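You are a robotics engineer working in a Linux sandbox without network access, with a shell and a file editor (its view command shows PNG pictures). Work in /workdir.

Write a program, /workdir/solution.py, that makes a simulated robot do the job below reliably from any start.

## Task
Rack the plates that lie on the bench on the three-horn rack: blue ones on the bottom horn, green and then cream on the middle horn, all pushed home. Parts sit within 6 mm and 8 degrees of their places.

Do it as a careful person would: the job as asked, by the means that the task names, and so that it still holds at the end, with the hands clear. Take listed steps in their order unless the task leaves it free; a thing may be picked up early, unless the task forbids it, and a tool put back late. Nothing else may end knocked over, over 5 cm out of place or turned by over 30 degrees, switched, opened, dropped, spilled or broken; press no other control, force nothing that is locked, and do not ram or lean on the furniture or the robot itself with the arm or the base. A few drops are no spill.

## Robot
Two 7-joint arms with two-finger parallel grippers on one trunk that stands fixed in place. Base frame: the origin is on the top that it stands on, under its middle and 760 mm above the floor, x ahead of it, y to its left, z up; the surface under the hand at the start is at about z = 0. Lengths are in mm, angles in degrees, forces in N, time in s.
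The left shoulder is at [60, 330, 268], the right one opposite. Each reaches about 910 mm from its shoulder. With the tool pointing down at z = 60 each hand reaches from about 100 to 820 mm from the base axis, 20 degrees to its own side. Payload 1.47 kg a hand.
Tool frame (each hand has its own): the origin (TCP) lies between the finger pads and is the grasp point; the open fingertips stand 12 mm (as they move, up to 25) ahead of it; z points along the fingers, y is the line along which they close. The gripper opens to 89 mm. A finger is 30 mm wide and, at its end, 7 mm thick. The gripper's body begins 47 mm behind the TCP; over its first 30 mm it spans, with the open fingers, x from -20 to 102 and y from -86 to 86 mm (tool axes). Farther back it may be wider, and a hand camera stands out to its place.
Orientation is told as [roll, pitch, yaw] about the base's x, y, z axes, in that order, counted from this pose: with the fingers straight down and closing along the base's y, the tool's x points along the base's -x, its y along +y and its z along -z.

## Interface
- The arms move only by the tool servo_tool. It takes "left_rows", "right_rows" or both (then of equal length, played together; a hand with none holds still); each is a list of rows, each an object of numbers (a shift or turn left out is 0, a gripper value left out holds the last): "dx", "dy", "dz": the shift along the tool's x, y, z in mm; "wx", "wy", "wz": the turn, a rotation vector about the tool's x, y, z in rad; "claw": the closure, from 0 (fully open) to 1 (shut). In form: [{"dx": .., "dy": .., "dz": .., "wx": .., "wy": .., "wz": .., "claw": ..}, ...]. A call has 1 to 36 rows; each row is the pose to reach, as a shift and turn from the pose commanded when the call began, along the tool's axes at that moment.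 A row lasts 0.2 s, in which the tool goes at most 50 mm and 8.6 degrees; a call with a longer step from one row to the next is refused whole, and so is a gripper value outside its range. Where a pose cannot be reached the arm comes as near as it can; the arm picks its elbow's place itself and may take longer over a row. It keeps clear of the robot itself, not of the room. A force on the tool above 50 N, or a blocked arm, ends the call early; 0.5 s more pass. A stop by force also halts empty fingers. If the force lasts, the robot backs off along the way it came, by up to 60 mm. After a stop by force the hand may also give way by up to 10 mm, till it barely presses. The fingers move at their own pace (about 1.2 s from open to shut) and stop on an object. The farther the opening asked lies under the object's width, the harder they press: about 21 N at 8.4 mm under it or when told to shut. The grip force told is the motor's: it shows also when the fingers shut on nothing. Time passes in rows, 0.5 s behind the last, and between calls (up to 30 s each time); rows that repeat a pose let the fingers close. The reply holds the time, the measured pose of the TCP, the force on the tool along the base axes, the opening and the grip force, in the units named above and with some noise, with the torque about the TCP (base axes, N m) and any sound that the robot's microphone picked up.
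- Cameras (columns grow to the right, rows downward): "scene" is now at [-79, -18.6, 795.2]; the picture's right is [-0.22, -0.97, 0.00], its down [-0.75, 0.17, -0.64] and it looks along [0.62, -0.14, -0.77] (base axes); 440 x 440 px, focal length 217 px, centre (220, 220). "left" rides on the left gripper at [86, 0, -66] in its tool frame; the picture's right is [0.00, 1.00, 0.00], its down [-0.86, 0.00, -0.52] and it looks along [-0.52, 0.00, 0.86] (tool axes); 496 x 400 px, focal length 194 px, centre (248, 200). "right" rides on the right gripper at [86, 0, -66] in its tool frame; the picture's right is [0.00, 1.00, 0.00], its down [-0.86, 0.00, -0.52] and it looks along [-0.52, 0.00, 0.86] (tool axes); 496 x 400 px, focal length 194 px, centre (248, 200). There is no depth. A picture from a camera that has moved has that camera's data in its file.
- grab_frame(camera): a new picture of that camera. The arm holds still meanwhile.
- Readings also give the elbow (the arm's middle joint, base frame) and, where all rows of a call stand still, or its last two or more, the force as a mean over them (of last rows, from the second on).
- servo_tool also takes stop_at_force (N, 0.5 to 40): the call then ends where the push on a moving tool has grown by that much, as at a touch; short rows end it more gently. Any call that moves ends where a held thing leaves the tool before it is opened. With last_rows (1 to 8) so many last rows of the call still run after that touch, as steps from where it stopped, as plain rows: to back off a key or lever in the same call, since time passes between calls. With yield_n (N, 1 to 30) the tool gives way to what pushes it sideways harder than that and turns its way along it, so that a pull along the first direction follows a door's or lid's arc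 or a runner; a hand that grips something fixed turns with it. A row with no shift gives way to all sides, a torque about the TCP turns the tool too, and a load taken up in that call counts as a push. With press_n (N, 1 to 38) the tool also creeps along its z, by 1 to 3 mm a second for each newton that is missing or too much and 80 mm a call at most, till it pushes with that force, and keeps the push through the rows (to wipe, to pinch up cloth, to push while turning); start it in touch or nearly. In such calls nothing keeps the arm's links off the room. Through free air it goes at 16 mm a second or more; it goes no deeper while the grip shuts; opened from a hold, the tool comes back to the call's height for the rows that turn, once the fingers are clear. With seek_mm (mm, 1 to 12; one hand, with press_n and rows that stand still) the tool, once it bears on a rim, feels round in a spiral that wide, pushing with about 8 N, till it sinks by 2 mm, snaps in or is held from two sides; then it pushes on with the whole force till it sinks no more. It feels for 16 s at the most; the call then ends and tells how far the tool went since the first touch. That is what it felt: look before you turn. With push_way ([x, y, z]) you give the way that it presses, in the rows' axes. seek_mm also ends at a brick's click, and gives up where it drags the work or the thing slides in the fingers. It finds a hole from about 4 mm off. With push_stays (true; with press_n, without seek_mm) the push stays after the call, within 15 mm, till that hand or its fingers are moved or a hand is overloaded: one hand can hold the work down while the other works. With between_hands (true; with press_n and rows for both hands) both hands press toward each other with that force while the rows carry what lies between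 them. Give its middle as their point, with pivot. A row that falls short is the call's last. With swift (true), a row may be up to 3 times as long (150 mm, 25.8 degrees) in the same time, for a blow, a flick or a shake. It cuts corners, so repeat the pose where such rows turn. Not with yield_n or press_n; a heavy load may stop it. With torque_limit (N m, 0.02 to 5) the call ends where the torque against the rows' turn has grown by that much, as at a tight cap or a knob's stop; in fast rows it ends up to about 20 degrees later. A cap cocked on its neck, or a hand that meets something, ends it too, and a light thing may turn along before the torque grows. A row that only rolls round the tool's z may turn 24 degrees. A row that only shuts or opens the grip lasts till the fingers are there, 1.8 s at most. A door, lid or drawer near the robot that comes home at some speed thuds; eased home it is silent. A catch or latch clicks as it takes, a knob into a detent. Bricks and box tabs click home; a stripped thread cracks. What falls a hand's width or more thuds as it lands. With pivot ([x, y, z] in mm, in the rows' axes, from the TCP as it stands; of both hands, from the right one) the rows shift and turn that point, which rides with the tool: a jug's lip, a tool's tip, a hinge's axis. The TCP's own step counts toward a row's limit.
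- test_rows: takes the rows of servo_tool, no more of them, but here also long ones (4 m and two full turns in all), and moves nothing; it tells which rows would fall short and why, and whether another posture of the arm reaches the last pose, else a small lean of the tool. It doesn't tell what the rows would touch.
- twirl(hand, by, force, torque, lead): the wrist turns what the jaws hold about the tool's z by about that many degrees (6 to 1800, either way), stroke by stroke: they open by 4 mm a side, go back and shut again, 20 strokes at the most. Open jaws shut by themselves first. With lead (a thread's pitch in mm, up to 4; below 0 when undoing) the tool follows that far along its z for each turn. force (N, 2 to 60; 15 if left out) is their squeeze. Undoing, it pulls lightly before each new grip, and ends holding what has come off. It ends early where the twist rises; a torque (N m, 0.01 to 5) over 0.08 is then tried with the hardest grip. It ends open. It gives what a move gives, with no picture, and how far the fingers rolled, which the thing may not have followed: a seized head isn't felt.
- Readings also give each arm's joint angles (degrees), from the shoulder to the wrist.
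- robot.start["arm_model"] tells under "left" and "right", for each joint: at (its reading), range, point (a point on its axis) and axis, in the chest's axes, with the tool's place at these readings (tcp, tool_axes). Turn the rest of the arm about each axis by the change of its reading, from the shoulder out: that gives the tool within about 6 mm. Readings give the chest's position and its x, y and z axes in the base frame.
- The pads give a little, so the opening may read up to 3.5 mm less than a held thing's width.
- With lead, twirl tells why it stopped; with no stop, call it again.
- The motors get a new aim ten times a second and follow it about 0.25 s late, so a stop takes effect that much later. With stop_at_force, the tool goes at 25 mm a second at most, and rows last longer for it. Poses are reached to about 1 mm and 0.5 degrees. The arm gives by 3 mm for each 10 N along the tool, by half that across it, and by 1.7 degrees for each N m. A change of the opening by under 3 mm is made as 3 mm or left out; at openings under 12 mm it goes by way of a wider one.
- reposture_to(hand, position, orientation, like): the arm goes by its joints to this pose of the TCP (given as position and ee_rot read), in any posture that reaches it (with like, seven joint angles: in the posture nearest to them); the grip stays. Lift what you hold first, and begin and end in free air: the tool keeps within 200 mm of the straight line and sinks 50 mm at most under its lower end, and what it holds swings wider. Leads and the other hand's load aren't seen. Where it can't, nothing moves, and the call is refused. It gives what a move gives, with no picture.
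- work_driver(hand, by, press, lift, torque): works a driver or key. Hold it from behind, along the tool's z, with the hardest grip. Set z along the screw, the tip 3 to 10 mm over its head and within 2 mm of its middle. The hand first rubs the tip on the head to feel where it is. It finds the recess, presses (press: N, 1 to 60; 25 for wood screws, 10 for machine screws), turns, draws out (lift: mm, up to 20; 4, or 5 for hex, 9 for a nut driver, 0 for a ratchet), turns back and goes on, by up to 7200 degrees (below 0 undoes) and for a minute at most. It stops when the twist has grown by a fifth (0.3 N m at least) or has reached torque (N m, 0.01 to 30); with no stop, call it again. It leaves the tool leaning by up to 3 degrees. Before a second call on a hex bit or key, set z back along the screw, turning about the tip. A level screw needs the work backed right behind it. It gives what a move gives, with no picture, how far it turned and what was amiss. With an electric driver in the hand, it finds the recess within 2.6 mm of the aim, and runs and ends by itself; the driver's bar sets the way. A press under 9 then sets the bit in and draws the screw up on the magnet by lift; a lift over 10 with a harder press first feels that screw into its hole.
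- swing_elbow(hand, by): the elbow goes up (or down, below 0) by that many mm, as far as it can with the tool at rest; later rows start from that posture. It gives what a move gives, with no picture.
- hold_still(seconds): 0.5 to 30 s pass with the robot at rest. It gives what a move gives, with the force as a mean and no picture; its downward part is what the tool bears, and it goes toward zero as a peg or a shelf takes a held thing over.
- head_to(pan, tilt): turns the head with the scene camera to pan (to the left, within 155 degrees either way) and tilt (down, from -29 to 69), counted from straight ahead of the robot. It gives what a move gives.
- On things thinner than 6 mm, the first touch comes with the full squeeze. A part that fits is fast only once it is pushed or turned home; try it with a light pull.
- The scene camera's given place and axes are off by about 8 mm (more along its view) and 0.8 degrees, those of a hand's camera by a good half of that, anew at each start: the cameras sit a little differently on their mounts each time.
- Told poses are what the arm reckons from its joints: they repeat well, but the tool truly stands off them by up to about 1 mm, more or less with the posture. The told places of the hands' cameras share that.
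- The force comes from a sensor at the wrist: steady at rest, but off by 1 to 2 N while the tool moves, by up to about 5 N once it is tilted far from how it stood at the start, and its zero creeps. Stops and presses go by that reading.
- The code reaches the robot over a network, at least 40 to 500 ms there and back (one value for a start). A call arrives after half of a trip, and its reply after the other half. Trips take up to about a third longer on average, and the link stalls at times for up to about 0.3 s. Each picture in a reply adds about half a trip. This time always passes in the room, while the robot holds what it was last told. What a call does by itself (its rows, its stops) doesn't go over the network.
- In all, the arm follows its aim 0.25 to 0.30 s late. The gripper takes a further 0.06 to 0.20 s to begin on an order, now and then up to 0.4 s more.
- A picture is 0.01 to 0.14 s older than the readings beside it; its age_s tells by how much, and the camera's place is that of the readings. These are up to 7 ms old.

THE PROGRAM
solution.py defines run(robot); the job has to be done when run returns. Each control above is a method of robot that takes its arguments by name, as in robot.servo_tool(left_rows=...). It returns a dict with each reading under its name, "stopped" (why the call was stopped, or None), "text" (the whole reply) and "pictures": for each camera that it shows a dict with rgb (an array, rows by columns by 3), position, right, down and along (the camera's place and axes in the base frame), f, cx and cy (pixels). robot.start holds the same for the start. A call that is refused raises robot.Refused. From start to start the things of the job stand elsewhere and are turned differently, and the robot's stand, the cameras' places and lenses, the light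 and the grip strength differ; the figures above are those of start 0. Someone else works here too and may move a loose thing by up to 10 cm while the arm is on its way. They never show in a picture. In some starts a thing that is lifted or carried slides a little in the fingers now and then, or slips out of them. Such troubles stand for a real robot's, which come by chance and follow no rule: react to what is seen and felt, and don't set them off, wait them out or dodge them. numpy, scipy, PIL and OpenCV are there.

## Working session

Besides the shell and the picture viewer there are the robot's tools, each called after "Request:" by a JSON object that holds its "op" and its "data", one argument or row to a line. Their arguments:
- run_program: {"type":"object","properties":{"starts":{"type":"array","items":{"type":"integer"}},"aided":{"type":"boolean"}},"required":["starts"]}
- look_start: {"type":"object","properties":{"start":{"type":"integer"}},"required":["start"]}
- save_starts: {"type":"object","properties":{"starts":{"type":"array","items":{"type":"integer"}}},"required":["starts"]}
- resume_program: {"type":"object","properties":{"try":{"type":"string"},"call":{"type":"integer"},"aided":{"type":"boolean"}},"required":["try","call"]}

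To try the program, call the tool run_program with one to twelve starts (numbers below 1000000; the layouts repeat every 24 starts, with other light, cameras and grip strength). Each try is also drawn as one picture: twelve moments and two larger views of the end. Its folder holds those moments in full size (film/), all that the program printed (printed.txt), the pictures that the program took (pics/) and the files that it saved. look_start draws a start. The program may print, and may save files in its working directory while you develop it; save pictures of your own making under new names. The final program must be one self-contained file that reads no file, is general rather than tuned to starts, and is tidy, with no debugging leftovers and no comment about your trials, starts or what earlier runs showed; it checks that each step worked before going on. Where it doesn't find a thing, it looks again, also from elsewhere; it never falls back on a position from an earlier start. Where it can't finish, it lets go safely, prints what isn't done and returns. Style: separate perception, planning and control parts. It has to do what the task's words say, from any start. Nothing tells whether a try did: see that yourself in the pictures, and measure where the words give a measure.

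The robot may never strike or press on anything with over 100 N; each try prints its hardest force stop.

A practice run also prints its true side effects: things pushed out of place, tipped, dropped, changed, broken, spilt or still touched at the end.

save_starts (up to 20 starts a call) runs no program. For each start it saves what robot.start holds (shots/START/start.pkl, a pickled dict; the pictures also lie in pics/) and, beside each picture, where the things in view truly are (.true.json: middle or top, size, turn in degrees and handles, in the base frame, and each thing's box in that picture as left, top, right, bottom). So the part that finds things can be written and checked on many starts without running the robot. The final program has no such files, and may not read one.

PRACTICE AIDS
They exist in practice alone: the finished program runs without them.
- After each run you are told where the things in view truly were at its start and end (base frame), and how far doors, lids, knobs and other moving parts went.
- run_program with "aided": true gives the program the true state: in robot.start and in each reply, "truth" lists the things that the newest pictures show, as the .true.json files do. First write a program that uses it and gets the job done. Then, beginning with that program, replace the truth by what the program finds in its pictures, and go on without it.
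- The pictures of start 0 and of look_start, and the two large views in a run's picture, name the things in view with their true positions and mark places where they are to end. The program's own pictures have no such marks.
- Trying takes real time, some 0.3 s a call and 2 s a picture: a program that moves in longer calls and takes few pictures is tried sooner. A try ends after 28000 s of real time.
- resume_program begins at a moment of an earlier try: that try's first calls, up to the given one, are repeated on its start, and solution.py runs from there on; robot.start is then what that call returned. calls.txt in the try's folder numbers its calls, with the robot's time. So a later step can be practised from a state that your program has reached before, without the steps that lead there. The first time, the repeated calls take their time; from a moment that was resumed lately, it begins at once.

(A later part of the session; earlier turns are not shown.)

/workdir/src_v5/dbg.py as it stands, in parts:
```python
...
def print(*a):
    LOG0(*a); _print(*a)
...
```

View /workdir/runs/052_start154/film.png

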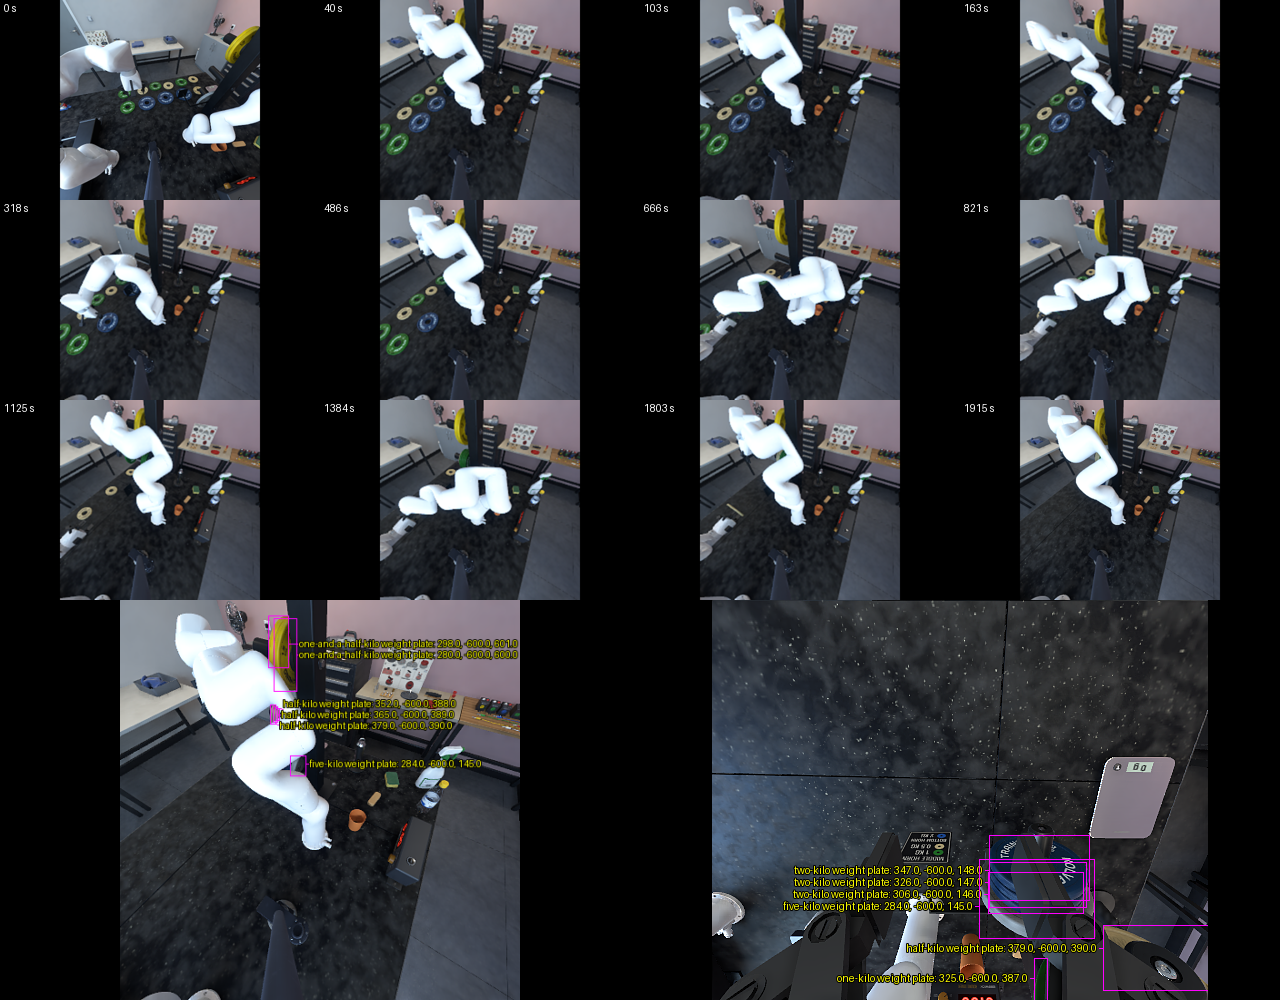

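```bash
cd /workdir && python3 - <<'F'
for d in ('052_start154','052_start152'):
    L=[l.split() for l in open(f'runs/{d}/calls.txt')]
    t=[float(l[1]) for l in L]
    s=''
    for i,l in enumerate(L):
        if l[3]=='hold_still' and t[i]-t[i-1]>0.98: print(d,'rest',l[0],t[i],round(t[i]-t[i-1],1),[ (x[3][:4],round(float(x[1])-float(y[1]),1)) for x,y in zip(L[i-5:i+5],L[i-6:i+4])])
L=[l.split() for l in open('runs/052_start154/calls.txt')]
print(' '.join(l[0]+l[3][0] for l in L[:150]))
F
```

```text
052_start154 rest 15 25.6 1.1 [('repo', 2.3), ('repo', 1.6), ('repo', 2.2), ('repo', 1.7), ('repo', 1.5), ('hold', 1.1), ('grab', 0.2), ('repo', 1.5), ('repo', 1.6), ('hold', 1.1)]
052_start154 rest 19 30.0 1.1 [('repo', 1.5), ('hold', 1.1), ('grab', 0.2), ('repo', 1.5), ('repo', 1.6), ('hold', 1.1), ('grab', 0.1), ('repo', 1.7), ('repo', 1.7), ('hold', 1.1)]
052_start154 rest 23 34.6 1.1 [('repo', 1.6), ('hold', 1.1), ('grab', 0.1), ('repo', 1.7), ('repo', 1.7), ('hold', 1.1), ('grab', 0.1), ('repo', 1.9), ('hold', 1.1), ('grab', 0.1)]
052_start154 rest 26 37.7 1.1 [('repo', 1.7), ('repo', 1.7), ('hold', 1.1), ('grab', 0.1), ('repo', 1.9), ('hold', 1.1), ('grab', 0.1), ('repo', 2.1), ('repo', 1.8), ('hold', 1.1)]
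052_start154 rest 30 42.8 1.1 [('repo', 1.9), ('hold', 1.1), ('grab', 0.1), ('repo', 2.1), ('repo', 1.8), ('hold', 1.1), ('grab', 0.1), ('repo', 4.2), ('repo', 2.0), ('hold', 1.2)]
052_start154 rest 34 50.3 1.2 [('repo', 1.8), ('hold', 1.1), ('grab', 0.1), ('repo', 4.2), ('repo', 2.0), ('hold', 1.2), ('grab', 0.1), ('repo', 2.3), ('repo', 1.4), ('hold', 1.1)]
052_start154 rest 38 55.2 1.1 [('repo', 2.0), ('hold', 1.2), ('grab', 0.1), ('repo', 2.3), ('repo', 1.4), ('hold', 1.1), ('grab', 0.1), ('repo', 1.8), ('repo', 1.7), ('hold', 1.1)]
052_start154 rest 42 59.9 1.1 [('repo', 1.4), ('hold', 1.1), ('grab', 0.1), ('repo', 1.8), ('repo', 1.7), ('hold', 1.1), ('grab', 0.1), ('repo', 1.5), ('repo', 1.4), ('hold', 1.1)]
052_start154 rest 46 64.0 1.1 [('repo', 1.7), ('hold', 1.1), ('grab', 0.1), ('repo', 1.5), ('repo', 1.4), ('hold', 1.1), ('grab', 0.1), ('repo', 1.9), ('repo', 1.6), ('repo', 1.6)]
052_start154 rest 53 73.2 1.1 [('repo', 1.9), ('repo', 1.6), ('repo', 1.6), ('repo', 1.6), ('repo', 1.3), ('hold', 1.1), ('grab', 0.1), ('repo', 4.5), ('repo', 1.6), ('repo', 1.6)]
052_start154 rest 66 93.9 1.2 [('grab', 0.1), ('repo', 3.1), ('repo', 1.6), ('repo', 1.7), ('repo', 1.6), ('hold', 1.2), ('grab', 0.1), ('repo', 1.5), ('repo', 2.2), ('hold', 1.1)]
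052_start154 rest 70 98.8 1.1 [('repo', 1.6), ('hold', 1.2), ('grab', 0.1), ('repo', 1.5), ('repo', 2.2), ('hold', 1.1), ('grab', 0.1), ('repo', 1.8), ('repo', 2.4), ('hold', 1.1)]
052_start154 rest 74 104.2 1.1 [('repo', 2.2), ('hold', 1.1), ('grab', 0.1), ('repo', 1.8), ('repo', 2.4), ('hold', 1.1), ('grab', 0.1), ('repo', 1.9), ('hold', 1.1), ('grab', 0.1)]
052_start154 rest 77 107.3 1.1 [('repo', 1.8), ('repo', 2.4), ('hold', 1.1), ('grab', 0.1), ('repo', 1.9), ('hold', 1.1), ('grab', 0.1), ('repo', 1.9), ('repo', 1.9), ('hold', 1.1)]
052_start154 rest 81 112.3 1.1 [('repo', 1.9), ('hold', 1.1), ('grab', 0.1), ('repo', 1.9), ('repo', 1.9), ('hold', 1.1), ('grab', 0.1), ('repo', 3.8), ('repo', 2.4), ('repo', 1.7)]
052_start154 rest 86 121.4 1.1 [('hold', 1.1), ('grab', 0.1), ('repo', 3.8), ('repo', 2.4), ('repo', 1.7), ('hold', 1.1), ('grab', 0.1), ('repo', 1.5), ('repo', 1.4), ('hold', 1.1)]
052_start154 rest 90 125.5 1.1 [('repo', 1.7), ('hold', 1.1), ('grab', 0.1), ('repo', 1.5), ('repo', 1.4), ('hold', 1.1), ('grab', 0.1), ('repo', 1.8), ('repo', 1.7), ('hold', 1.1)]
052_start154 rest 94 130.2 1.1 [('repo', 1.4), ('hold', 1.1), ('grab', 0.1), ('repo', 1.8), ('repo', 1.7), ('hold', 1.1), ('grab', 0.1), ('repo', 1.5), ('repo', 1.4), ('hold', 1.2)]
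052_start154 rest 98 134.4 1.2 [('repo', 1.7), ('hold', 1.1), ('grab', 0.1), ('repo', 1.5), ('repo', 1.4), ('hold', 1.2), ('grab', 0.1), ('repo', 1.7), ('repo', 1.6), ('repo', 1.7)]
052_start154 rest 104 142.2 1.1 [('grab', 0.1), ('repo', 1.7), ('repo', 1.6), ('repo', 1.7), ('repo', 1.6), ('hold', 1.1), ('grab', 0.1), ('repo', 4.0), ('repo', 1.5), ('repo', 1.7)]
052_start154 rest 110 151.7 1.1 [('grab', 0.1), ('repo', 4.0), ('repo', 1.5), ('repo', 1.7), ('repo', 1.1), ('hold', 1.1), ('grab', 0.1), ('repo', 1.7), ('repo', 1.4), ('hold', 1.2)]
052_start154 rest 114 156.1 1.2 [('repo', 1.1), ('hold', 1.1), ('grab', 0.1), ('repo', 1.7), ('repo', 1.4), ('hold', 1.2), ('grab', 0.1), ('repo', 1.8), ('hold', 1.1), ('grab', 0.1)]
052_start154 rest 117 159.1 1.1 [('repo', 1.7), ('repo', 1.4), ('hold', 1.2), ('grab', 0.1), ('repo', 1.8), ('hold', 1.1), ('grab', 0.1), ('repo', 1.5), ('repo', 1.4), ('hold', 1.1)]
052_start154 rest 121 163.2 1.1 [('repo', 1.8), ('hold', 1.1), ('grab', 0.1), ('repo', 1.5), ('repo', 1.4), ('hold', 1.1), ('grab', 0.1), ('repo', 1.6), ('hold', 1.1), ('grab', 0.1)]
052_start154 rest 124 166.0 1.1 [('repo', 1.5), ('repo', 1.4), ('hold', 1.1), ('grab', 0.1), ('repo', 1.6), ('hold', 1.1), ('grab', 0.1), ('repo', 1.4), ('hold', 1.1), ('grab', 0.2)]
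052_start154 rest 127 168.6 1.1 [('grab', 0.1), ('repo', 1.6), ('hold', 1.1), ('grab', 0.1), ('repo', 1.4), ('hold', 1.1), ('grab', 0.2), ('repo', 2.2), ('repo', 1.6), ('repo', 1.4)]
052_start154 rest 155 226.0 1.1 [('serv', 1.2), ('serv', 3.2), ('serv', 4.6), ('serv', 2.9), ('serv', 1.4), ('hold', 1.1), ('grab', 0.1), ('serv', 1.8), ('hold', 1.2), ('grab', 0.1)]
052_start154 rest 158 229.1 1.2 [('serv', 2.9), ('serv', 1.4), ('hold', 1.1), ('grab', 0.1), ('serv', 1.8), ('hold', 1.2), ('grab', 0.1), ('serv', 1.4), ('serv', 4.6), ('serv', 2.3)]
052_start154 rest 171 252.5 1.1 [('repo', 1.8), ('repo', 1.6), ('repo', 1.6), ('repo', 1.8), ('serv', 1.6), ('hold', 1.1), ('serv', 2.7), ('serv', 4.8), ('serv', 1.6), ('serv', 1.7)]
052_start154 rest 231 373.7 1.1 [('serv', 1.3), ('serv', 3.1), ('serv', 4.6), ('serv', 2.9), ('serv', 1.4), ('hold', 1.1), ('grab', 0.1), ('serv', 1.8), ('hold', 1.2), ('grab', 0.1)]
052_start154 rest 234 376.8 1.2 [('serv', 2.9), ('serv', 1.4), ('hold', 1.1), ('grab', 0.1), ('serv', 1.8), ('hold', 1.2), ('grab', 0.1), ('serv', 1.4), ('serv', 4.8), ('serv', 2.3)]
052_start154 rest 246 398.1 1.1 [('serv', 1.6), ('repo', 1.9), ('repo', 1.8), ('repo', 1.4), ('serv', 0.8), ('hold', 1.1), ('serv', 2.9), ('serv', 4.2), ('serv', 1.6), ('serv', 1.6)]
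052_start154 rest 315 537.4 1.1 [('serv', 1.4), ('serv', 3.2), ('serv', 4.6), ('serv', 2.9), ('serv', 1.4), ('hold', 1.1), ('grab', 0.1), ('serv', 1.8), ('hold', 1.1), ('grab', 0.1)]
052_start154 rest 318 540.4 1.1 [('serv', 2.9), ('serv', 1.4), ('hold', 1.1), ('grab', 0.1), ('serv', 1.8), ('hold', 1.1), ('grab', 0.1), ('serv', 1.5), ('serv', 4.6), ('serv', 2.3)]
052_start154 rest 330 562.8 1.1 [('serv', 1.6), ('repo', 1.8), ('repo', 1.6), ('repo', 1.9), ('serv', 0.9), ('hold', 1.1), ('serv', 3.0), ('serv', 3.2), ('serv', 1.7), ('serv', 1.6)]
052_start154 rest 358 607.2 1.1 [('grab', 0.1), ('grab', 0.7), ('grab', 0.1), ('repo', 1.9), ('repo', 1.9), ('hold', 1.1), ('grab', 0.1), ('repo', 1.7), ('repo', 1.7), ('repo', 1.7)]
052_start154 rest 364 615.1 1.1 [('grab', 0.1), ('repo', 1.7), ('repo', 1.7), ('repo', 1.7), ('repo', 1.6), ('hold', 1.1), ('grab', 0.1), ('repo', 1.5), ('repo', 1.4), ('repo', 1.6)]
052_start154 rest 370 622.4 1.1 [('grab', 0.1), ('repo', 1.5), ('repo', 1.4), ('repo', 1.6), ('repo', 1.6), ('hold', 1.1), ('grab', 0.1), ('repo', 1.7), ('repo', 1.6), ('repo', 2.5)]
052_start154 rest 377 632.0 1.1 [('repo', 1.7), ('repo', 1.6), ('repo', 2.5), ('repo', 1.4), ('repo', 1.2), ('hold', 1.1), ('grab', 0.1), ('repo', 1.7), ('repo', 1.5), ('repo', 1.5)]
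052_start154 rest 404 687.1 1.1 [('serv', 1.5), ('serv', 2.2), ('serv', 4.7), ('serv', 2.8), ('serv', 2.2), ('hold', 1.1), ('grab', 0.1), ('serv', 1.8), ('hold', 1.1), ('grab', 0.2)]
052_start154 rest 407 690.1 1.1 [('serv', 2.8), ('serv', 2.2), ('hold', 1.1), ('grab', 0.1), ('serv', 1.8), ('hold', 1.1), ('grab', 0.2), ('serv', 1.4), ('serv', 4.4), ('serv', 1.5)]
052_start154 rest 420 712.0 1.1 [('repo', 2.3), ('repo', 1.3), ('repo', 1.4), ('repo', 1.5), ('serv', 0.8), ('hold', 1.1), ('serv', 2.7), ('serv', 5.8), ('serv', 1.6), ('serv', 1.7)]
052_start154 rest 451 775.6 1.6 [('serv', 5.0), ('serv', 1.5), ('repo', 1.7), ('repo', 1.9), ('repo', 1.5), ('hold', 1.6), ('serv', 2.3), ('repo', 1.7), ('repo', 1.8), ('serv', 2.2)]
052_start154 rest 481 837.3 1.1 [('serv', 1.4), ('serv', 2.2), ('serv', 4.9), ('serv', 3.6), ('serv', 1.5), ('hold', 1.1), ('grab', 0.1), ('serv', 1.8), ('hold', 1.1), ('grab', 0.1)]
052_start154 rest 484 840.3 1.1 [('serv', 3.6), ('serv', 1.5), ('hold', 1.1), ('grab', 0.1), ('serv', 1.8), ('hold', 1.1), ('grab', 0.1), ('serv', 1.4), ('serv', 4.5), ('serv', 1.4)]
052_start154 rest 497 862.4 1.1 [('repo', 1.8), ('repo', 1.5), ('repo', 1.6), ('repo', 1.4), ('serv', 0.8), ('hold', 1.1), ('serv', 2.9), ('serv', 5.4), ('serv', 1.7), ('serv', 1.6)]
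052_start154 rest 553 979.3 1.1 [('serv', 1.4), ('serv', 2.3), ('serv', 4.6), ('serv', 3.6), ('serv', 1.6), ('hold', 1.1), ('grab', 0.1), ('serv', 1.9), ('hold', 1.1), ('grab', 0.1)]
052_start154 rest 556 982.4 1.1 [('serv', 3.6), ('serv', 1.6), ('hold', 1.1), ('grab', 0.1), ('serv', 1.9), ('hold', 1.1), ('grab', 0.1), ('serv', 1.4), ('serv', 4.5), ('serv', 1.6)]
052_start154 rest 568 1003.2 1.1 [('serv', 1.7), ('repo', 1.6), ('repo', 1.5), ('repo', 1.7), ('serv', 0.8), ('hold', 1.1), ('serv', 2.9), ('serv', 4.8), ('serv', 1.6), ('serv', 1.7)]
052_start154 rest 626 1125.9 1.1 [('serv', 1.4), ('serv', 2.2), ('serv', 5.5), ('serv', 3.6), ('serv', 1.4), ('hold', 1.1), ('grab', 0.1), ('serv', 1.9), ('hold', 1.1), ('grab', 0.1)]
052_start154 rest 629 1129.0 1.1 [('serv', 3.6), ('serv', 1.4), ('hold', 1.1), ('grab', 0.1), ('serv', 1.9), ('hold', 1.1), ('grab', 0.1), ('serv', 1.4), ('serv', 4.7), ('serv', 1.6)]
052_start154 rest 641 1150.2 1.1 [('serv', 1.7), ('repo', 1.6), ('repo', 1.4), ('repo', 1.8), ('serv', 1.0), ('hold', 1.1), ('serv', 2.7), ('serv', 4.2), ('serv', 1.7), ('serv', 1.6)]
052_start154 rest 663 1183.9 1.1 [('grab', 0.5), ('grab', 0.2), ('repo', 1.6), ('repo', 1.5), ('repo', 1.5), ('hold', 1.1), ('grab', 0.1), ('repo', 1.8), ('repo', 1.6), ('repo', 1.7)]
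052_start154 rest 669 1191.8 1.1 [('grab', 0.1), ('repo', 1.8), ('repo', 1.6), ('repo', 1.7), ('repo', 1.6), ('hold', 1.1), ('grab', 0.2), ('repo', 1.5), ('repo', 2.2), ('repo', 1.6)]
052_start154 rest 675 1199.9 1.1 [('grab', 0.2), ('repo', 1.5), ('repo', 2.2), ('repo', 1.6), ('repo', 1.5), ('hold', 1.1), ('grab', 0.1), ('repo', 1.8), ('repo', 1.5), ('repo', 2.4)]
052_start154 rest 681 1208.4 1.2 [('grab', 0.1), ('repo', 1.8), ('repo', 1.5), ('repo', 2.4), ('repo', 1.5), ('hold', 1.2), ('grab', 0.1), ('repo', 1.7), ('repo', 1.5), ('grab', 0.1)]
052_start154 rest 708 1262.9 1.1 [('serv', 1.5), ('serv', 2.2), ('serv', 4.7), ('serv', 3.0), ('serv', 2.2), ('hold', 1.1), ('grab', 0.1), ('serv', 2.6), ('hold', 1.2), ('grab', 0.1)]
052_start154 rest 711 1266.8 1.2 [('serv', 3.0), ('serv', 2.2), ('hold', 1.1), ('grab', 0.1), ('serv', 2.6), ('hold', 1.2), ('grab', 0.1), ('serv', 1.4), ('serv', 4.5), ('serv', 1.4)]
052_start154 rest 723 1286.6 1.1 [('serv', 1.4), ('repo', 1.8), ('repo', 1.7), ('repo', 1.4), ('serv', 0.9), ('hold', 1.1), ('serv', 3.0), ('serv', 3.6), ('serv', 1.6), ('serv', 1.7)]
052_start154 rest 779 1399.4 1.1 [('serv', 1.4), ('serv', 2.2), ('serv', 4.8), ('serv', 2.9), ('serv', 1.5), ('hold', 1.1), ('grab', 0.1), ('serv', 1.9), ('hold', 1.1), ('grab', 0.1)]
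052_start154 rest 782 1402.5 1.1 [('serv', 2.9), ('serv', 1.5), ('hold', 1.1), ('grab', 0.1), ('serv', 1.9), ('hold', 1.1), ('grab', 0.1), ('serv', 1.4), ('serv', 4.5), ('serv', 1.4)]
052_start154 rest 795 1423.7 1.1 [('repo', 1.7), ('repo', 1.5), ('repo', 1.4), ('repo', 1.4), ('serv', 0.9), ('hold', 1.1), ('serv', 2.6), ('serv', 3.3), ('serv', 1.6), ('serv', 1.6)]
052_start154 rest 875 1585.0 1.1 [('serv', 1.4), ('serv', 2.3), ('serv', 4.6), ('serv', 2.9), ('serv', 1.4), ('hold', 1.1), ('grab', 0.1), ('serv', 1.9), ('hold', 1.1), ('grab', 0.1)]
052_start154 rest 878 1588.1 1.1 [('serv', 2.9), ('serv', 1.4), ('hold', 1.1), ('grab', 0.1), ('serv', 1.9), ('hold', 1.1), ('grab', 0.1), ('serv', 1.4), ('serv', 4.4), ('serv', 1.5)]
052_start154 rest 890 1610.5 1.1 [('serv', 1.7), ('repo', 1.8), ('repo', 2.4), ('repo', 2.2), ('serv', 1.6), ('hold', 1.1), ('serv', 2.6), ('serv', 3.2), ('serv', 1.6), ('serv', 1.7)]
052_start154 rest 1000 1830.1 1.1 [('serv', 1.5), ('serv', 2.2), ('serv', 4.8), ('serv', 2.8), ('serv', 1.5), ('hold', 1.1), ('grab', 0.1), ('serv', 1.8), ('hold', 1.1), ('grab', 0.1)]
052_start154 rest 1003 1833.1 1.1 [('serv', 2.8), ('serv', 1.5), ('hold', 1.1), ('grab', 0.1), ('serv', 1.8), ('hold', 1.1), ('grab', 0.1), ('serv', 1.5), ('serv', 3.4), ('serv', 1.5)]
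052_start154 rest 1016 1853.1 1.1 [('repo', 1.7), ('repo', 1.5), ('repo', 1.3), ('repo', 1.4), ('serv', 0.8), ('hold', 1.1), ('serv', 2.7), ('serv', 2.0), ('serv', 1.7), ('serv', 1.6)]
052_start154 rest 1039 1886.0 1.1 [('grab', 0.4), ('grab', 0.2), ('repo', 1.6), ('repo', 1.5), ('repo', 1.5), ('hold', 1.1), ('grab', 0.1), ('repo', 1.7), ('repo', 1.6), ('repo', 1.6)]
052_start154 rest 1045 1893.7 1.1 [('grab', 0.1), ('repo', 1.7), ('repo', 1.6), ('repo', 1.6), ('repo', 1.6), ('hold', 1.1), ('grab', 0.1), ('repo', 1.5), ('repo', 1.5), ('repo', 1.6)]
052_start154 rest 1051 1901.1 1.1 [('grab', 0.1), ('repo', 1.5), ('repo', 1.5), ('repo', 1.6), ('repo', 1.6), ('hold', 1.1), ('grab', 0.1), ('repo', 1.7), ('repo', 1.7), ('repo', 2.2)]
052_start154 rest 1057 1909.5 1.1 [('grab', 0.1), ('repo', 1.7), ('repo', 1.7), ('repo', 2.2), ('repo', 1.6), ('hold', 1.1), ('grab', 0.1), ('hold', 1.7), ('repo', 1.7), ('repo', 1.7)]
052_start154 rest 1059 1911.3 1.7 [('repo', 1.7), ('repo', 2.2), ('repo', 1.6), ('hold', 1.1), ('grab', 0.1), ('hold', 1.7), ('repo', 1.7), ('repo', 1.7)]
052_start152 rest 14 20.6 1.0 [('repo', 1.7), ('repo', 1.7), ('repo', 1.1), ('repo', 1.6), ('repo', 1.6), ('hold', 1.0), ('grab', 0.1), ('repo', 1.6), ('repo', 1.3), ('hold', 1.1)]
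052_start152 rest 18 24.7 1.1 [('repo', 1.6), ('hold', 1.0), ('grab', 0.1), ('repo', 1.6), ('repo', 1.3), ('hold', 1.1), ('grab', 0.1), ('repo', 1.6), ('repo', 1.7), ('hold', 1.0)]
052_start152 rest 22 29.1 1.0 [('repo', 1.3), ('hold', 1.1), ('grab', 0.1), ('repo', 1.6), ('repo', 1.7), ('hold', 1.0), ('grab', 0.1), ('repo', 1.8), ('hold', 1.0), ('grab', 0.1)]
052_start152 rest 25 32.0 1.0 [('repo', 1.6), ('repo', 1.7), ('hold', 1.0), ('grab', 0.1), ('repo', 1.8), ('hold', 1.0), ('grab', 0.1), ('repo', 1.5), ('repo', 1.6), ('repo', 1.6)]
052_start152 rest 30 37.8 1.0 [('hold', 1.0), ('grab', 0.1), ('repo', 1.5), ('repo', 1.6), ('repo', 1.6), ('hold', 1.0), ('grab', 0.1), ('repo', 4.5), ('repo', 1.9), ('hold', 1.1)]
052_start152 rest 34 45.4 1.1 [('repo', 1.6), ('hold', 1.0), ('grab', 0.1), ('repo', 4.5), ('repo', 1.9), ('hold', 1.1), ('grab', 0.0), ('repo', 1.5), ('repo', 1.4), ('hold', 1.0)]
052_start152 rest 38 49.3 1.0 [('repo', 1.9), ('hold', 1.1), ('grab', 0.0), ('repo', 1.5), ('repo', 1.4), ('hold', 1.0), ('grab', 0.1), ('repo', 1.8), ('repo', 1.8), ('hold', 1.0)]
052_start152 rest 42 54.0 1.0 [('repo', 1.4), ('hold', 1.0), ('grab', 0.1), ('repo', 1.8), ('repo', 1.8), ('hold', 1.0), ('grab', 0.1), ('repo', 2.2), ('repo', 1.3), ('hold', 1.1)]
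052_start152 rest 46 58.7 1.1 [('repo', 1.8), ('hold', 1.0), ('grab', 0.1), ('repo', 2.2), ('repo', 1.3), ('hold', 1.1), ('grab', 0.1), ('repo', 1.6), ('repo', 2.3), ('repo', 1.5)]
052_start152 rest 53 68.0 1.1 [('repo', 1.6), ('repo', 2.3), ('repo', 1.5), ('repo', 1.5), ('repo', 1.2), ('hold', 1.1), ('grab', 0.0), ('repo', 4.4), ('repo', 2.5), ('hold', 1.1)]
052_start152 rest 57 76.0 1.1 [('repo', 1.2), ('hold', 1.1), ('grab', 0.0), ('repo', 4.4), ('repo', 2.5), ('hold', 1.1), ('grab', 0.0), ('repo', 2.8), ('hold', 1.0), ('grab', 0.1)]
052_start152 rest 60 79.8 1.0 [('repo', 4.4), ('repo', 2.5), ('hold', 1.1), ('grab', 0.0), ('repo', 2.8), ('hold', 1.0), ('grab', 0.1), ('repo', 2.4), ('hold', 1.1), ('grab', 0.1)]
052_start152 rest 63 83.4 1.1 [('grab', 0.0), ('repo', 2.8), ('hold', 1.0), ('grab', 0.1), ('repo', 2.4), ('hold', 1.1), ('grab', 0.1), ('repo', 2.4), ('hold', 1.0), ('grab', 0.1)]
052_start152 rest 66 86.9 1.0 [('grab', 0.1), ('repo', 2.4), ('hold', 1.1), ('grab', 0.1), ('repo', 2.4), ('hold', 1.0), ('grab', 0.1), ('repo', 1.4), ('hold', 1.0), ('grab', 0.1)]
052_start152 rest 69 89.4 1.0 [('grab', 0.1), ('repo', 2.4), ('hold', 1.0), ('grab', 0.1), ('repo', 1.4), ('hold', 1.0), ('grab', 0.1), ('repo', 1.3), ('hold', 1.1), ('grab', 0.1)]
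052_start152 rest 72 91.9 1.1 [('grab', 0.1), ('repo', 1.4), ('hold', 1.0), ('grab', 0.1), ('repo', 1.3), ('hold', 1.1), ('grab', 0.1), ('repo', 2.0), ('repo', 1.4), ('grab', 0.2)]
052_start152 rest 98 145.3 1.1 [('serv', 1.6), ('serv', 3.1), ('serv', 4.6), ('serv', 2.7), ('serv', 1.4), ('hold', 1.1), ('grab', 0.0), ('serv', 1.8), ('hold', 1.0), ('grab', 0.1)]
052_start152 rest 101 148.1 1.0 [('serv', 2.7), ('serv', 1.4), ('hold', 1.1), ('grab', 0.0), ('serv', 1.8), ('hold', 1.0), ('grab', 0.1), ('serv', 1.3), ('serv', 1.9), ('serv', 1.4)]
052_start152 rest 107 155.1 1.1 [('grab', 0.1), ('serv', 1.3), ('serv', 1.9), ('serv', 1.4), ('serv', 1.2), ('hold', 1.1), ('grab', 0.0), ('serv', 1.4), ('serv', 4.6), ('serv', 2.2)]
052_start152 rest 119 176.1 1.0 [('serv', 1.4), ('repo', 1.8), ('repo', 1.8), ('repo', 1.2), ('serv', 0.8), ('hold', 1.0), ('serv', 2.8), ('serv', 4.5), ('serv', 1.6), ('serv', 1.6)]
052_start152 rest 186 308.5 1.1 [('serv', 1.2), ('serv', 3.0), ('serv', 4.6), ('serv', 2.8), ('serv', 1.4), ('hold', 1.1), ('grab', 0.0), ('serv', 1.8), ('hold', 1.0), ('grab', 0.1)]
052_start152 rest 189 311.3 1.0 [('serv', 2.8), ('serv', 1.4), ('hold', 1.1), ('grab', 0.0), ('serv', 1.8), ('hold', 1.0), ('grab', 0.1), ('serv', 1.3), ('serv', 4.6), ('serv', 2.2)]
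052_start152 rest 201 331.6 1.1 [('serv', 1.6), ('repo', 1.5), ('repo', 1.5), ('repo', 1.6), ('serv', 0.8), ('hold', 1.1), ('serv', 2.5), ('serv', 2.9), ('serv', 1.6), ('serv', 1.5)]
052_start152 rest 281 488.4 1.0 [('serv', 1.3), ('serv', 3.1), ('serv', 4.6), ('serv', 2.8), ('serv', 1.4), ('hold', 1.0), ('grab', 0.1), ('serv', 1.8), ('hold', 1.1), ('grab', 0.0)]
052_start152 rest 284 491.4 1.1 [('serv', 2.8), ('serv', 1.4), ('hold', 1.0), ('grab', 0.1), ('serv', 1.8), ('hold', 1.1), ('grab', 0.0), ('serv', 1.4), ('serv', 2.0), ('serv', 1.4)]
052_start152 rest 290 498.5 1.1 [('grab', 0.0), ('serv', 1.4), ('serv', 2.0), ('serv', 1.4), ('serv', 1.2), ('hold', 1.1), ('grab', 0.0), ('serv', 1.4), ('serv', 4.5), ('serv', 2.3)]
052_start152 rest 303 519.5 1.0 [('repo', 1.6), ('repo', 1.5), ('repo', 1.5), ('repo', 0.8), ('serv', 0.8), ('hold', 1.0), ('serv', 2.6), ('serv', 3.2), ('serv', 1.6), ('serv', 1.6)]
052_start152 rest 326 552.7 1.0 [('grab', 0.5), ('grab', 0.1), ('repo', 1.5), ('repo', 1.4), ('repo', 1.5), ('hold', 1.0), ('grab', 0.1), ('repo', 1.6), ('repo', 1.7), ('repo', 1.5)]
052_start152 rest 332 560.2 1.0 [('grab', 0.1), ('repo', 1.6), ('repo', 1.7), ('repo', 1.5), ('repo', 1.6), ('hold', 1.0), ('grab', 0.1), ('repo', 1.4), ('repo', 1.4), ('repo', 1.7)]
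052_start152 rest 339 568.4 1.1 [('repo', 1.4), ('repo', 1.4), ('repo', 1.7), ('repo', 1.6), ('repo', 0.9), ('hold', 1.1), ('grab', 0.0), ('repo', 1.7), ('repo', 1.5), ('repo', 1.6)]
052_start152 rest 345 575.8 1.0 [('grab', 0.0), ('repo', 1.7), ('repo', 1.5), ('repo', 1.6), ('repo', 1.6), ('hold', 1.0), ('grab', 0.1), ('repo', 2.6), ('repo', 2.5), ('repo', 2.5)]
052_start152 rest 352 588.3 1.1 [('repo', 2.6), ('repo', 2.5), ('repo', 2.5), ('repo', 2.4), ('repo', 1.3), ('hold', 1.1), ('grab', 0.1), ('repo', 1.4), ('repo', 1.3), ('grab', 0.1)]
052_start152 rest 380 643.0 1.1 [('serv', 1.4), ('serv', 2.2), ('serv', 4.6), ('serv', 3.5), ('serv', 1.4), ('hold', 1.1), ('grab', 0.0), ('serv', 1.8), ('hold', 1.0), ('grab', 0.1)]
052_start152 rest 383 645.8 1.0 [('serv', 3.5), ('serv', 1.4), ('hold', 1.1), ('grab', 0.0), ('serv', 1.8), ('hold', 1.0), ('grab', 0.1), ('serv', 1.3), ('serv', 4.6), ('serv', 2.2)]
052_start152 rest 396 666.8 1.0 [('repo', 1.4), ('repo', 1.4), ('repo', 1.4), ('repo', 1.5), ('serv', 0.8), ('hold', 1.0), ('serv', 2.8), ('serv', 2.2), ('serv', 1.6), ('serv', 1.6)]
052_start152 rest 485 824.0 1.2 [('serv', 1.4), ('serv', 2.2), ('serv', 4.6), ('serv', 3.5), ('serv', 1.4), ('hold', 1.2), ('grab', 0.1), ('serv', 1.8), ('hold', 1.0), ('grab', 0.1)]
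052_start152 rest 488 826.9 1.0 [('serv', 3.5), ('serv', 1.4), ('hold', 1.2), ('grab', 0.1), ('serv', 1.8), ('hold', 1.0), ('grab', 0.1), ('serv', 1.3), ('serv', 4.6), ('serv', 2.1)]
052_start152 rest 500 847.2 1.0 [('serv', 1.6), ('repo', 1.8), ('repo', 1.6), ('repo', 1.4), ('serv', 0.8), ('hold', 1.0), ('serv', 2.8), ('serv', 5.2), ('serv', 1.6), ('serv', 1.6)]
052_start152 rest 564 967.3 1.1 [('serv', 1.4), ('serv', 2.2), ('serv', 4.6), ('serv', 3.6), ('serv', 1.3), ('hold', 1.1), ('grab', 0.1), ('serv', 1.7), ('hold', 1.1), ('grab', 0.0)]
052_start152 rest 567 970.2 1.1 [('serv', 3.6), ('serv', 1.3), ('hold', 1.1), ('grab', 0.1), ('serv', 1.7), ('hold', 1.1), ('grab', 0.0), ('serv', 1.5), ('serv', 2.0), ('serv', 1.4)]
052_start152 rest 573 977.1 1.0 [('grab', 0.0), ('serv', 1.5), ('serv', 2.0), ('serv', 1.4), ('serv', 1.0), ('hold', 1.0), ('grab', 0.1), ('serv', 2.1), ('serv', 4.6), ('serv', 2.2)]
052_start152 rest 585 998.4 1.1 [('serv', 1.5), ('repo', 1.7), ('repo', 1.5), ('repo', 1.7), ('serv', 0.8), ('hold', 1.1), ('serv', 2.7), ('serv', 2.6), ('serv', 1.5), ('serv', 1.6)]
052_start152 rest 675 1161.3 1.1 [('serv', 1.5), ('serv', 2.2), ('serv', 4.6), ('serv', 3.6), ('serv', 1.5), ('hold', 1.1), ('grab', 0.0), ('serv', 1.8), ('hold', 1.1), ('grab', 0.0)]
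052_start152 rest 678 1164.2 1.1 [('serv', 3.6), ('serv', 1.5), ('hold', 1.1), ('grab', 0.0), ('serv', 1.8), ('hold', 1.1), ('grab', 0.0), ('serv', 1.5), ('serv', 4.5), ('serv', 2.4)]
052_start152 rest 691 1185.8 1.1 [('repo', 1.5), ('repo', 1.3), ('repo', 1.5), ('repo', 1.5), ('serv', 0.7), ('hold', 1.1), ('serv', 2.6), ('serv', 4.2), ('serv', 1.6), ('serv', 1.5)]
052_start152 rest 710 1214.3 1.0 [('grab', 0.1), ('grab', 0.5), ('grab', 0.1), ('repo', 1.8), ('repo', 1.8), ('hold', 1.0), ('grab', 0.1), ('repo', 1.6), ('repo', 1.6), ('repo', 1.5)]
052_start152 rest 716 1221.7 1.0 [('grab', 0.1), ('repo', 1.6), ('repo', 1.6), ('repo', 1.5), ('repo', 1.6), ('hold', 1.0), ('grab', 0.1), ('repo', 1.4), ('repo', 1.5), ('repo', 1.7)]
052_start152 rest 723 1230.8 1.0 [('repo', 1.4), ('repo', 1.5), ('repo', 1.7), ('repo', 1.7), ('repo', 1.7), ('hold', 1.0), ('grab', 0.1), ('repo', 1.6), ('repo', 1.5), ('repo', 1.6)]
052_start152 rest 729 1238.2 1.0 [('grab', 0.1), ('repo', 1.6), ('repo', 1.5), ('repo', 1.6), ('repo', 1.6), ('hold', 1.0), ('grab', 0.1), ('repo', 2.5), ('repo', 1.4), ('repo', 2.1)]
052_start152 rest 737 1250.5 1.0 [('repo', 1.4), ('repo', 2.1), ('repo', 1.3), ('repo', 2.4), ('repo', 1.5), ('hold', 1.0), ('grab', 0.1), ('repo', 2.3), ('repo', 1.4), ('grab', 0.1)]
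052_start152 rest 764 1306.4 1.0 [('serv', 1.4), ('serv', 2.1), ('serv', 4.6), ('serv', 3.0), ('serv', 1.4), ('hold', 1.0), ('grab', 0.1), ('serv', 1.9), ('hold', 1.1), ('grab', 0.0)]
052_start152 rest 767 1309.5 1.1 [('serv', 3.0), ('serv', 1.4), ('hold', 1.0), ('grab', 0.1), ('serv', 1.9), ('hold', 1.1), ('grab', 0.0), ('serv', 1.4), ('serv', 4.4), ('serv', 1.3)]
052_start152 rest 780 1332.2 1.0 [('repo', 1.7), ('repo', 1.5), ('repo', 1.6), ('repo', 1.8), ('serv', 1.6), ('hold', 1.0), ('serv', 2.6), ('serv', 3.6), ('serv', 1.6), ('serv', 1.5)]
052_start152 rest 832 1433.9 1.1 [('serv', 2.2), ('serv', 2.3), ('serv', 4.6), ('serv', 2.7), ('serv', 1.4), ('hold', 1.1), ('grab', 0.0), ('serv', 2.0), ('hold', 1.0), ('grab', 0.1)]
052_start152 rest 835 1436.9 1.0 [('serv', 2.7), ('serv', 1.4), ('hold', 1.1), ('grab', 0.0), ('serv', 2.0), ('hold', 1.0), ('grab', 0.1), ('serv', 1.3), ('serv', 4.4), ('serv', 1.4)]
052_start152 rest 847 1456.4 1.1 [('serv', 1.6), ('repo', 1.8), ('repo', 1.6), ('repo', 1.5), ('serv', 0.8), ('hold', 1.1), ('serv', 2.6), ('serv', 2.9), ('serv', 1.6), ('serv', 1.6)]
052_start152 rest 902 1564.3 1.1 [('serv', 1.4), ('serv', 2.1), ('serv', 4.6), ('serv', 2.8), ('serv', 1.4), ('hold', 1.1), ('grab', 0.0), ('serv', 2.0), ('hold', 1.1), ('grab', 0.0)]
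052_start152 rest 905 1567.4 1.1 [('serv', 2.8), ('serv', 1.4), ('hold', 1.1), ('grab', 0.0), ('serv', 2.0), ('hold', 1.1), ('grab', 0.0), ('serv', 1.4), ('serv', 4.4), ('serv', 1.3)]
052_start152 rest 918 1588.1 1.1 [('repo', 1.7), ('repo', 1.4), ('repo', 1.5), ('repo', 1.0), ('serv', 0.8), ('hold', 1.1), ('serv', 2.7), ('serv', 2.6), ('serv', 1.6), ('serv', 1.6)]
052_start152 rest 947 1641.0 1.5 [('serv', 2.8), ('serv', 1.5), ('serv', 1.8), ('serv', 3.6), ('serv', 2.6), ('hold', 1.5), ('hold', 1.6), ('serv', 2.2), ('repo', 1.9), ('repo', 1.7)]
052_start152 rest 948 1642.6 1.6 [('serv', 1.5), ('serv', 1.8), ('serv', 3.6), ('serv', 2.6), ('hold', 1.5), ('hold', 1.6), ('serv', 2.2), ('repo', 1.9), ('repo', 1.7), ('repo', 2.5)]
052_start152 rest 979 1704.9 1.0 [('serv', 1.4), ('serv', 2.2), ('serv', 4.6), ('serv', 2.8), ('serv', 1.4), ('hold', 1.0), ('grab', 0.1), ('serv', 1.7), ('hold', 1.1), ('grab', 0.0)]
052_start152 rest 982 1707.8 1.1 [('serv', 2.8), ('serv', 1.4), ('hold', 1.0), ('grab', 0.1), ('serv', 1.7), ('hold', 1.1), ('grab', 0.0), ('serv', 1.3), ('serv', 1.8), ('serv', 1.2)]
052_start152 rest 988 1714.1 1.0 [('grab', 0.0), ('serv', 1.3), ('serv', 1.8), ('serv', 1.2), ('serv', 1.0), ('hold', 1.0), ('grab', 0.1), ('serv', 1.3), ('serv', 3.4), ('serv', 1.6)]
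052_start152 rest 1000 1732.8 1.0 [('serv', 1.6), ('repo', 1.7), ('repo', 1.6), ('repo', 1.7), ('serv', 0.8), ('hold', 1.0), ('serv', 2.8), ('serv', 2.6), ('serv', 2.1), ('serv', 1.6)]
052_start152 rest 1025 1768.8 1.1 [('grab', 0.3), ('grab', 0.1), ('repo', 1.6), ('repo', 1.5), ('repo', 1.4), ('hold', 1.1), ('grab', 0.0), ('repo', 1.7), ('repo', 1.5), ('repo', 1.6)]
052_start152 rest 1031 1776.2 1.1 [('grab', 0.0), ('repo', 1.7), ('repo', 1.5), ('repo', 1.6), ('repo', 1.5), ('hold', 1.1), ('grab', 0.0), ('repo', 2.3), ('repo', 1.3), ('repo', 1.7)]
052_start152 rest 1038 1787.5 1.1 [('repo', 2.3), ('repo', 1.3), ('repo', 1.7), ('repo', 2.4), ('repo', 2.5), ('hold', 1.1), ('grab', 0.0), ('repo', 1.7), ('repo', 1.6), ('repo', 1.5)]
052_start152 rest 1044 1795.1 1.1 [('grab', 0.0), ('repo', 1.7), ('repo', 1.6), ('repo', 1.5), ('repo', 1.7), ('hold', 1.1), ('grab', 0.0), ('repo', 1.6), ('repo', 1.6), ('repo', 2.2)]
052_start152 rest 1050 1803.0 1.0 [('grab', 0.0), ('repo', 1.6), ('repo', 1.6), ('repo', 2.2), ('repo', 1.5), ('hold', 1.0), ('grab', 0.1), ('hold', 1.6), ('repo', 1.5), ('repo', 1.4)]
052_start152 rest 1052 1804.7 1.6 [('repo', 1.6), ('repo', 2.2), ('repo', 1.5), ('hold', 1.0), ('grab', 0.1), ('hold', 1.6), ('repo', 1.5), ('repo', 1.4)]
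1h 2g 3h 4g 5r 6r 7r 8r 9r 10r 11r 12r 13r 14r 15h 16g 17r 18r 19h 20g 21r 22r 23h 24g 25r 26h 27g 28r 29r 30h 31g 32r 33r 34h 35g 36r 37r 38h 39g 40r 41r 42h 43g 44r 45r 46h 47g 48r 49r 50r 51r 52r 53h 54g 55r 56r 57r 58h 59g 60h 61g 62r 63r 64r 65r 66h 67g 68r 69r 70h 71g 72r 73r 74h 75g 76r 77h 78g 79r 80r 81h 82g 83r 84r 85r 86h 87g 88r 89r 90h 91g 92r 93r 94h 95g 96r 97r 98h 99g 100r 101r 102r 103r 104h 105g 106r 107r 108r 109r 110h 111g 112r 113r 114h 115g 116r 117h 118g 119r 120r 121h 122g 123r 124h 125g 126r 127h 128g 129r 130r 131r 132g 133g 134r 135s 136g 137s 138s 139s 140s 141s 142s 143s 144r 145r 146r 147s 148s 149s 150s
```

```bash
cd /workdir && cp solution.py sol_052_final.py && cat > solution.py <<'F'
import pickle
def run(robot):
    print(robot.start['text'])
    pickle.dump({k:v for k,v in robot.start.items() if k!='pictures'},open('at.pkl','wb'))
    robot.grab_frame(camera='scene')
F
```

```text
(no output)
```

Request:
{"op": "resume_program", "data": {
  "try": "052_start154",
  "call": 449
}}

```text
start 154: the program ran to its end; ended at 756 s after 1 calls; force stops 0; side effects: none; picture: runs/053_start154/film.png
truly, at the start (base frame, mm): two-kilo weight plate middle [506.0, -31.0, 10.0], turned 93.0 degrees; two-kilo weight plate middle [519.0, -489.0, 10.0], turned 99.0 degrees; two-kilo weight plate middle [524.0, -256.0, 10.0], turned 87.0 degrees; one-kilo weight plate middle [509.0, 181.0, 8.0], turned 88.0 degrees; one-kilo weight plate middle [728.0, 208.0, 8.0], turned 112.0 degrees; one-kilo weight plate middle [751.0, -185.0, 8.0], turned 89.0 degrees; one-kilo weight plate middle [733.0, -548.0, 8.0], turned 96.0 degrees; half-kilo weight plate middle [529.0, -696.0, 6.0], turned 95.0 degrees;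 half-kilo weight plate middle [719.0, -13.0, 6.0], turned 83.0 degrees; half-kilo weight plate middle [717.0, -355.0, 6.0], turned 93.0 degrees; half-kilo weight plate middle [745.0, -736.0, 6.0], turned 83.0 degrees; one-and-a-half-kilo weight plate middle [280.0, -600.0, 600.0], turned 92.0 degrees; one-and-a-half-kilo weight plate middle [298.0, -600.0, 601.0], turned 95.0 degrees; five-kilo weight plate middle [284.0, -600.0, 145.0], turned 92.0 degrees; loading pin middle [80.0, -875.0, 105.0], turned 110.0 degrees; check scale middle [440.0, -880.0, 9.0], turned 90.0 degrees
truly, at the end (base frame, mm): two-kilo weight plate middle [346.0, -600.0, 148.0], turned 83.0 degrees; two-kilo weight plate middle [575.0, -569.0, 22.0], turned 77.0 degrees; two-kilo weight plate middle [439.0, -698.0, 95.0], turned 88.0 degrees; one-kilo weight plate middle [278.0, -600.0, 385.0], turned 84.0 degrees; one-kilo weight plate middle [447.0, -126.0, 8.0], turned 79.0 degrees; one-kilo weight plate middle [751.0, -185.0, 8.0], turned 89.0 degrees; one-kilo weight plate middle [733.0, -548.0, 8.0], turned 96.0 degrees; half-kilo weight plate middle [529.0, -696.0, 6.0], turned 95.0 degrees; half-kilo weight plate middle [719.0, -13.0, 6.0], turned 83.0 degrees; half-kilo weight plate middle [717.0, -355.0, 6.0], turned 93.0 degrees; half-kilo weight plate middle [745.0, -736.0, 6.0], turned 83.0 degrees
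truly, parts that move: check scale tare button slides from 0 (shut) to 2 (open) mm: -0 at the start, -0 to -0 on the way, -0 at the end
time_s: 755.7
left_position: [450.0, -33.0, 140.9]
left_ee_rot: [50.8, 0.2, -179.8]
left_contact_force: [1.2, 0.0, 0.3]
left_torque: [0.01, 0.11, -0.15]
left_finger_gap: 0.0
left_grip_force: 17.2
left_joint angles: [2.5, 12.2, 30.5, 130.1, 78.5, 36.3, -34.7]
left_elbow: [165.0, 299.1, 545.0]
right_position: [450.2, -177.4, 372.3]
right_ee_rot: [22.8, -26.5, -68.8]
right_contact_force: [0.3, 0.1, -0.1]
right_torque: [-0.07, 0.04, -0.02]
right_finger_gap: 49.7
right_grip_force: 0.0
right_joint angles: [-9.8, -34.7, 34.5, 129.7, -7.8, 56.7, -90.0]
right_elbow: [-65.1, -278.1, 532.8]
chest position: [-0.2, 0.0, 268.0]
chest axes: [[1.0, 0.0, 0.0], [0.0, 1.0, 0.0], [0.0, 0.0, 1.0]]
head pan, tilt: [-59.9, 55.0]
```

```bash
cd /workdir && cp sol_052_final.py solution.py; d=$(ls -d runs/* | tail -1); echo $d; ls $d $d/pics | head -20
```

```text
runs/053_start154
runs/053_start154:
at.pkl
calls.txt
film
film.png
pics
printed.txt
solution.py

runs/053_start154/pics:
503_scene.json
503_scene.png
```

```bash
cd /workdir && cmp solution.py runs/052_start154/solution.py && echo restored; ls runs/052_start154/pics | grep png | awk -F_ '$1>=425 && $1<=475' | tr '\n' ' '; sed -n 438,460p runs/052_start154/calls.txt | tr '\n' ';'; echo; ls runs/052_start152/pics | grep png | sort -n | awk -F_ '$1>=925 && $1<=990' | tr '\n' ' '; sed -n 936,956p runs/052_start152/calls.txt | tr '\n' ';'; cat mont.py | head -20
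```

```text
restored
432_right.png 436_left.png 437_right.png 440_left.png 460_right.png 463_right.png 438 748.3 s reposture_to;439 749.3 s servo_tool;440 749.5 s grab_frame;441 751.7 s servo_tool;442 754.5 s servo_tool;443 756.7 s servo_tool;444 758.9 s servo_tool;445 762.4 s servo_tool;446 767.4 s servo_tool;447 768.9 s servo_tool;448 770.6 s reposture_to;449 772.5 s reposture_to;450 774.0 s reposture_to;451 775.6 s hold_still;452 777.9 s servo_tool;453 779.6 s reposture_to;454 781.4 s reposture_to;455 783.6 s servo_tool;456 785.3 s reposture_to;457 785.4 s grab_frame;458 785.6 s grab_frame;459 790.2 s reposture_to;460 791.6 s reposture_to;
925_left.png 926_right.png 931_right.png 944_left.png 945_right.png 948_left.png 969_right.png 972_right.png 936 1619.2 s reposture_to;937 1621.7 s reposture_to;938 1624.1 s reposture_to;939 1625.2 s servo_tool;940 1625.2 s grab_frame;941 1627.2 s servo_tool;942 1630.0 s servo_tool;943 1631.5 s servo_tool;944 1633.3 s servo_tool;945 1636.9 s servo_tool;946 1639.5 s servo_tool;947 1641.0 s hold_still;948 1642.6 s hold_still;949 1644.8 s servo_tool;950 1646.7 s reposture_to;951 1648.4 s reposture_to;952 1650.9 s reposture_to;953 1652.0 s reposture_to;954 1655.4 s servo_tool;955 1655.5 s grab_frame;956 1655.5 s grab_frame;import cv2, numpy as np, sys
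# usage: mont.py out scale cols files...
out,sc,cols=sys.argv[1],float(sys.argv[2]),int(sys.argv[3])
ims=[]
for f in sys.argv[4:]:
    a=cv2.imread(f); a=(255*(a/255.)**0.75).astype(np.uint8)
    a=cv2.resize(a,None,fx=sc,fy=sc,interpolation=cv2.INTER_CUBIC)
    cv2.putText(a,'/'.join(f.split('/')[-3::2]),(4,14),0,0.45,(0,255,255),1)
    ims.append(a)
h=max(i.shape[0] for i in ims); w=max(i.shape[1] for i in ims)
rows=(len(ims)+cols-1)//cols
M=np.zeros((rows*h,cols*w,3),np.uint8)
for k,i in enumerate(ims): M[k//cols*h:k//cols*h+i.shape[0],k%cols*w:k%cols*w+i.shape[1]]=i
cv2.imwrite(out,M)
```

```bash
cd /workdir && python3 - <<'F'
import glob,os,subprocess
out=[]
for d,calls in (('052_start154',(440,457)),('052_start152',(940,956))):
    g=[int(l.split()[0]) for l in open(f'runs/{d}/calls.txt') if 'grab' in l]
    p=sorted((f for f in glob.glob(f'runs/{d}/pics/*.png') if not os.path.basename(f).startswith('000')),key=lambda f:int(os.path.basename(f).split('_')[0]))
    print(len(g),len(p),[(c,os.path.basename(p[g.index(c)])) for c in calls]); out+=[p[g.index(c)] for c in calls]
subprocess.run(['python3','mont.py','m.png','1','2']+out)
F
```

```text
145 145 [(440, '497_left.png'), (457, '515_left.png')]
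125 125 [(940, '1007_right.png'), (956, '1023_right.png')]
```

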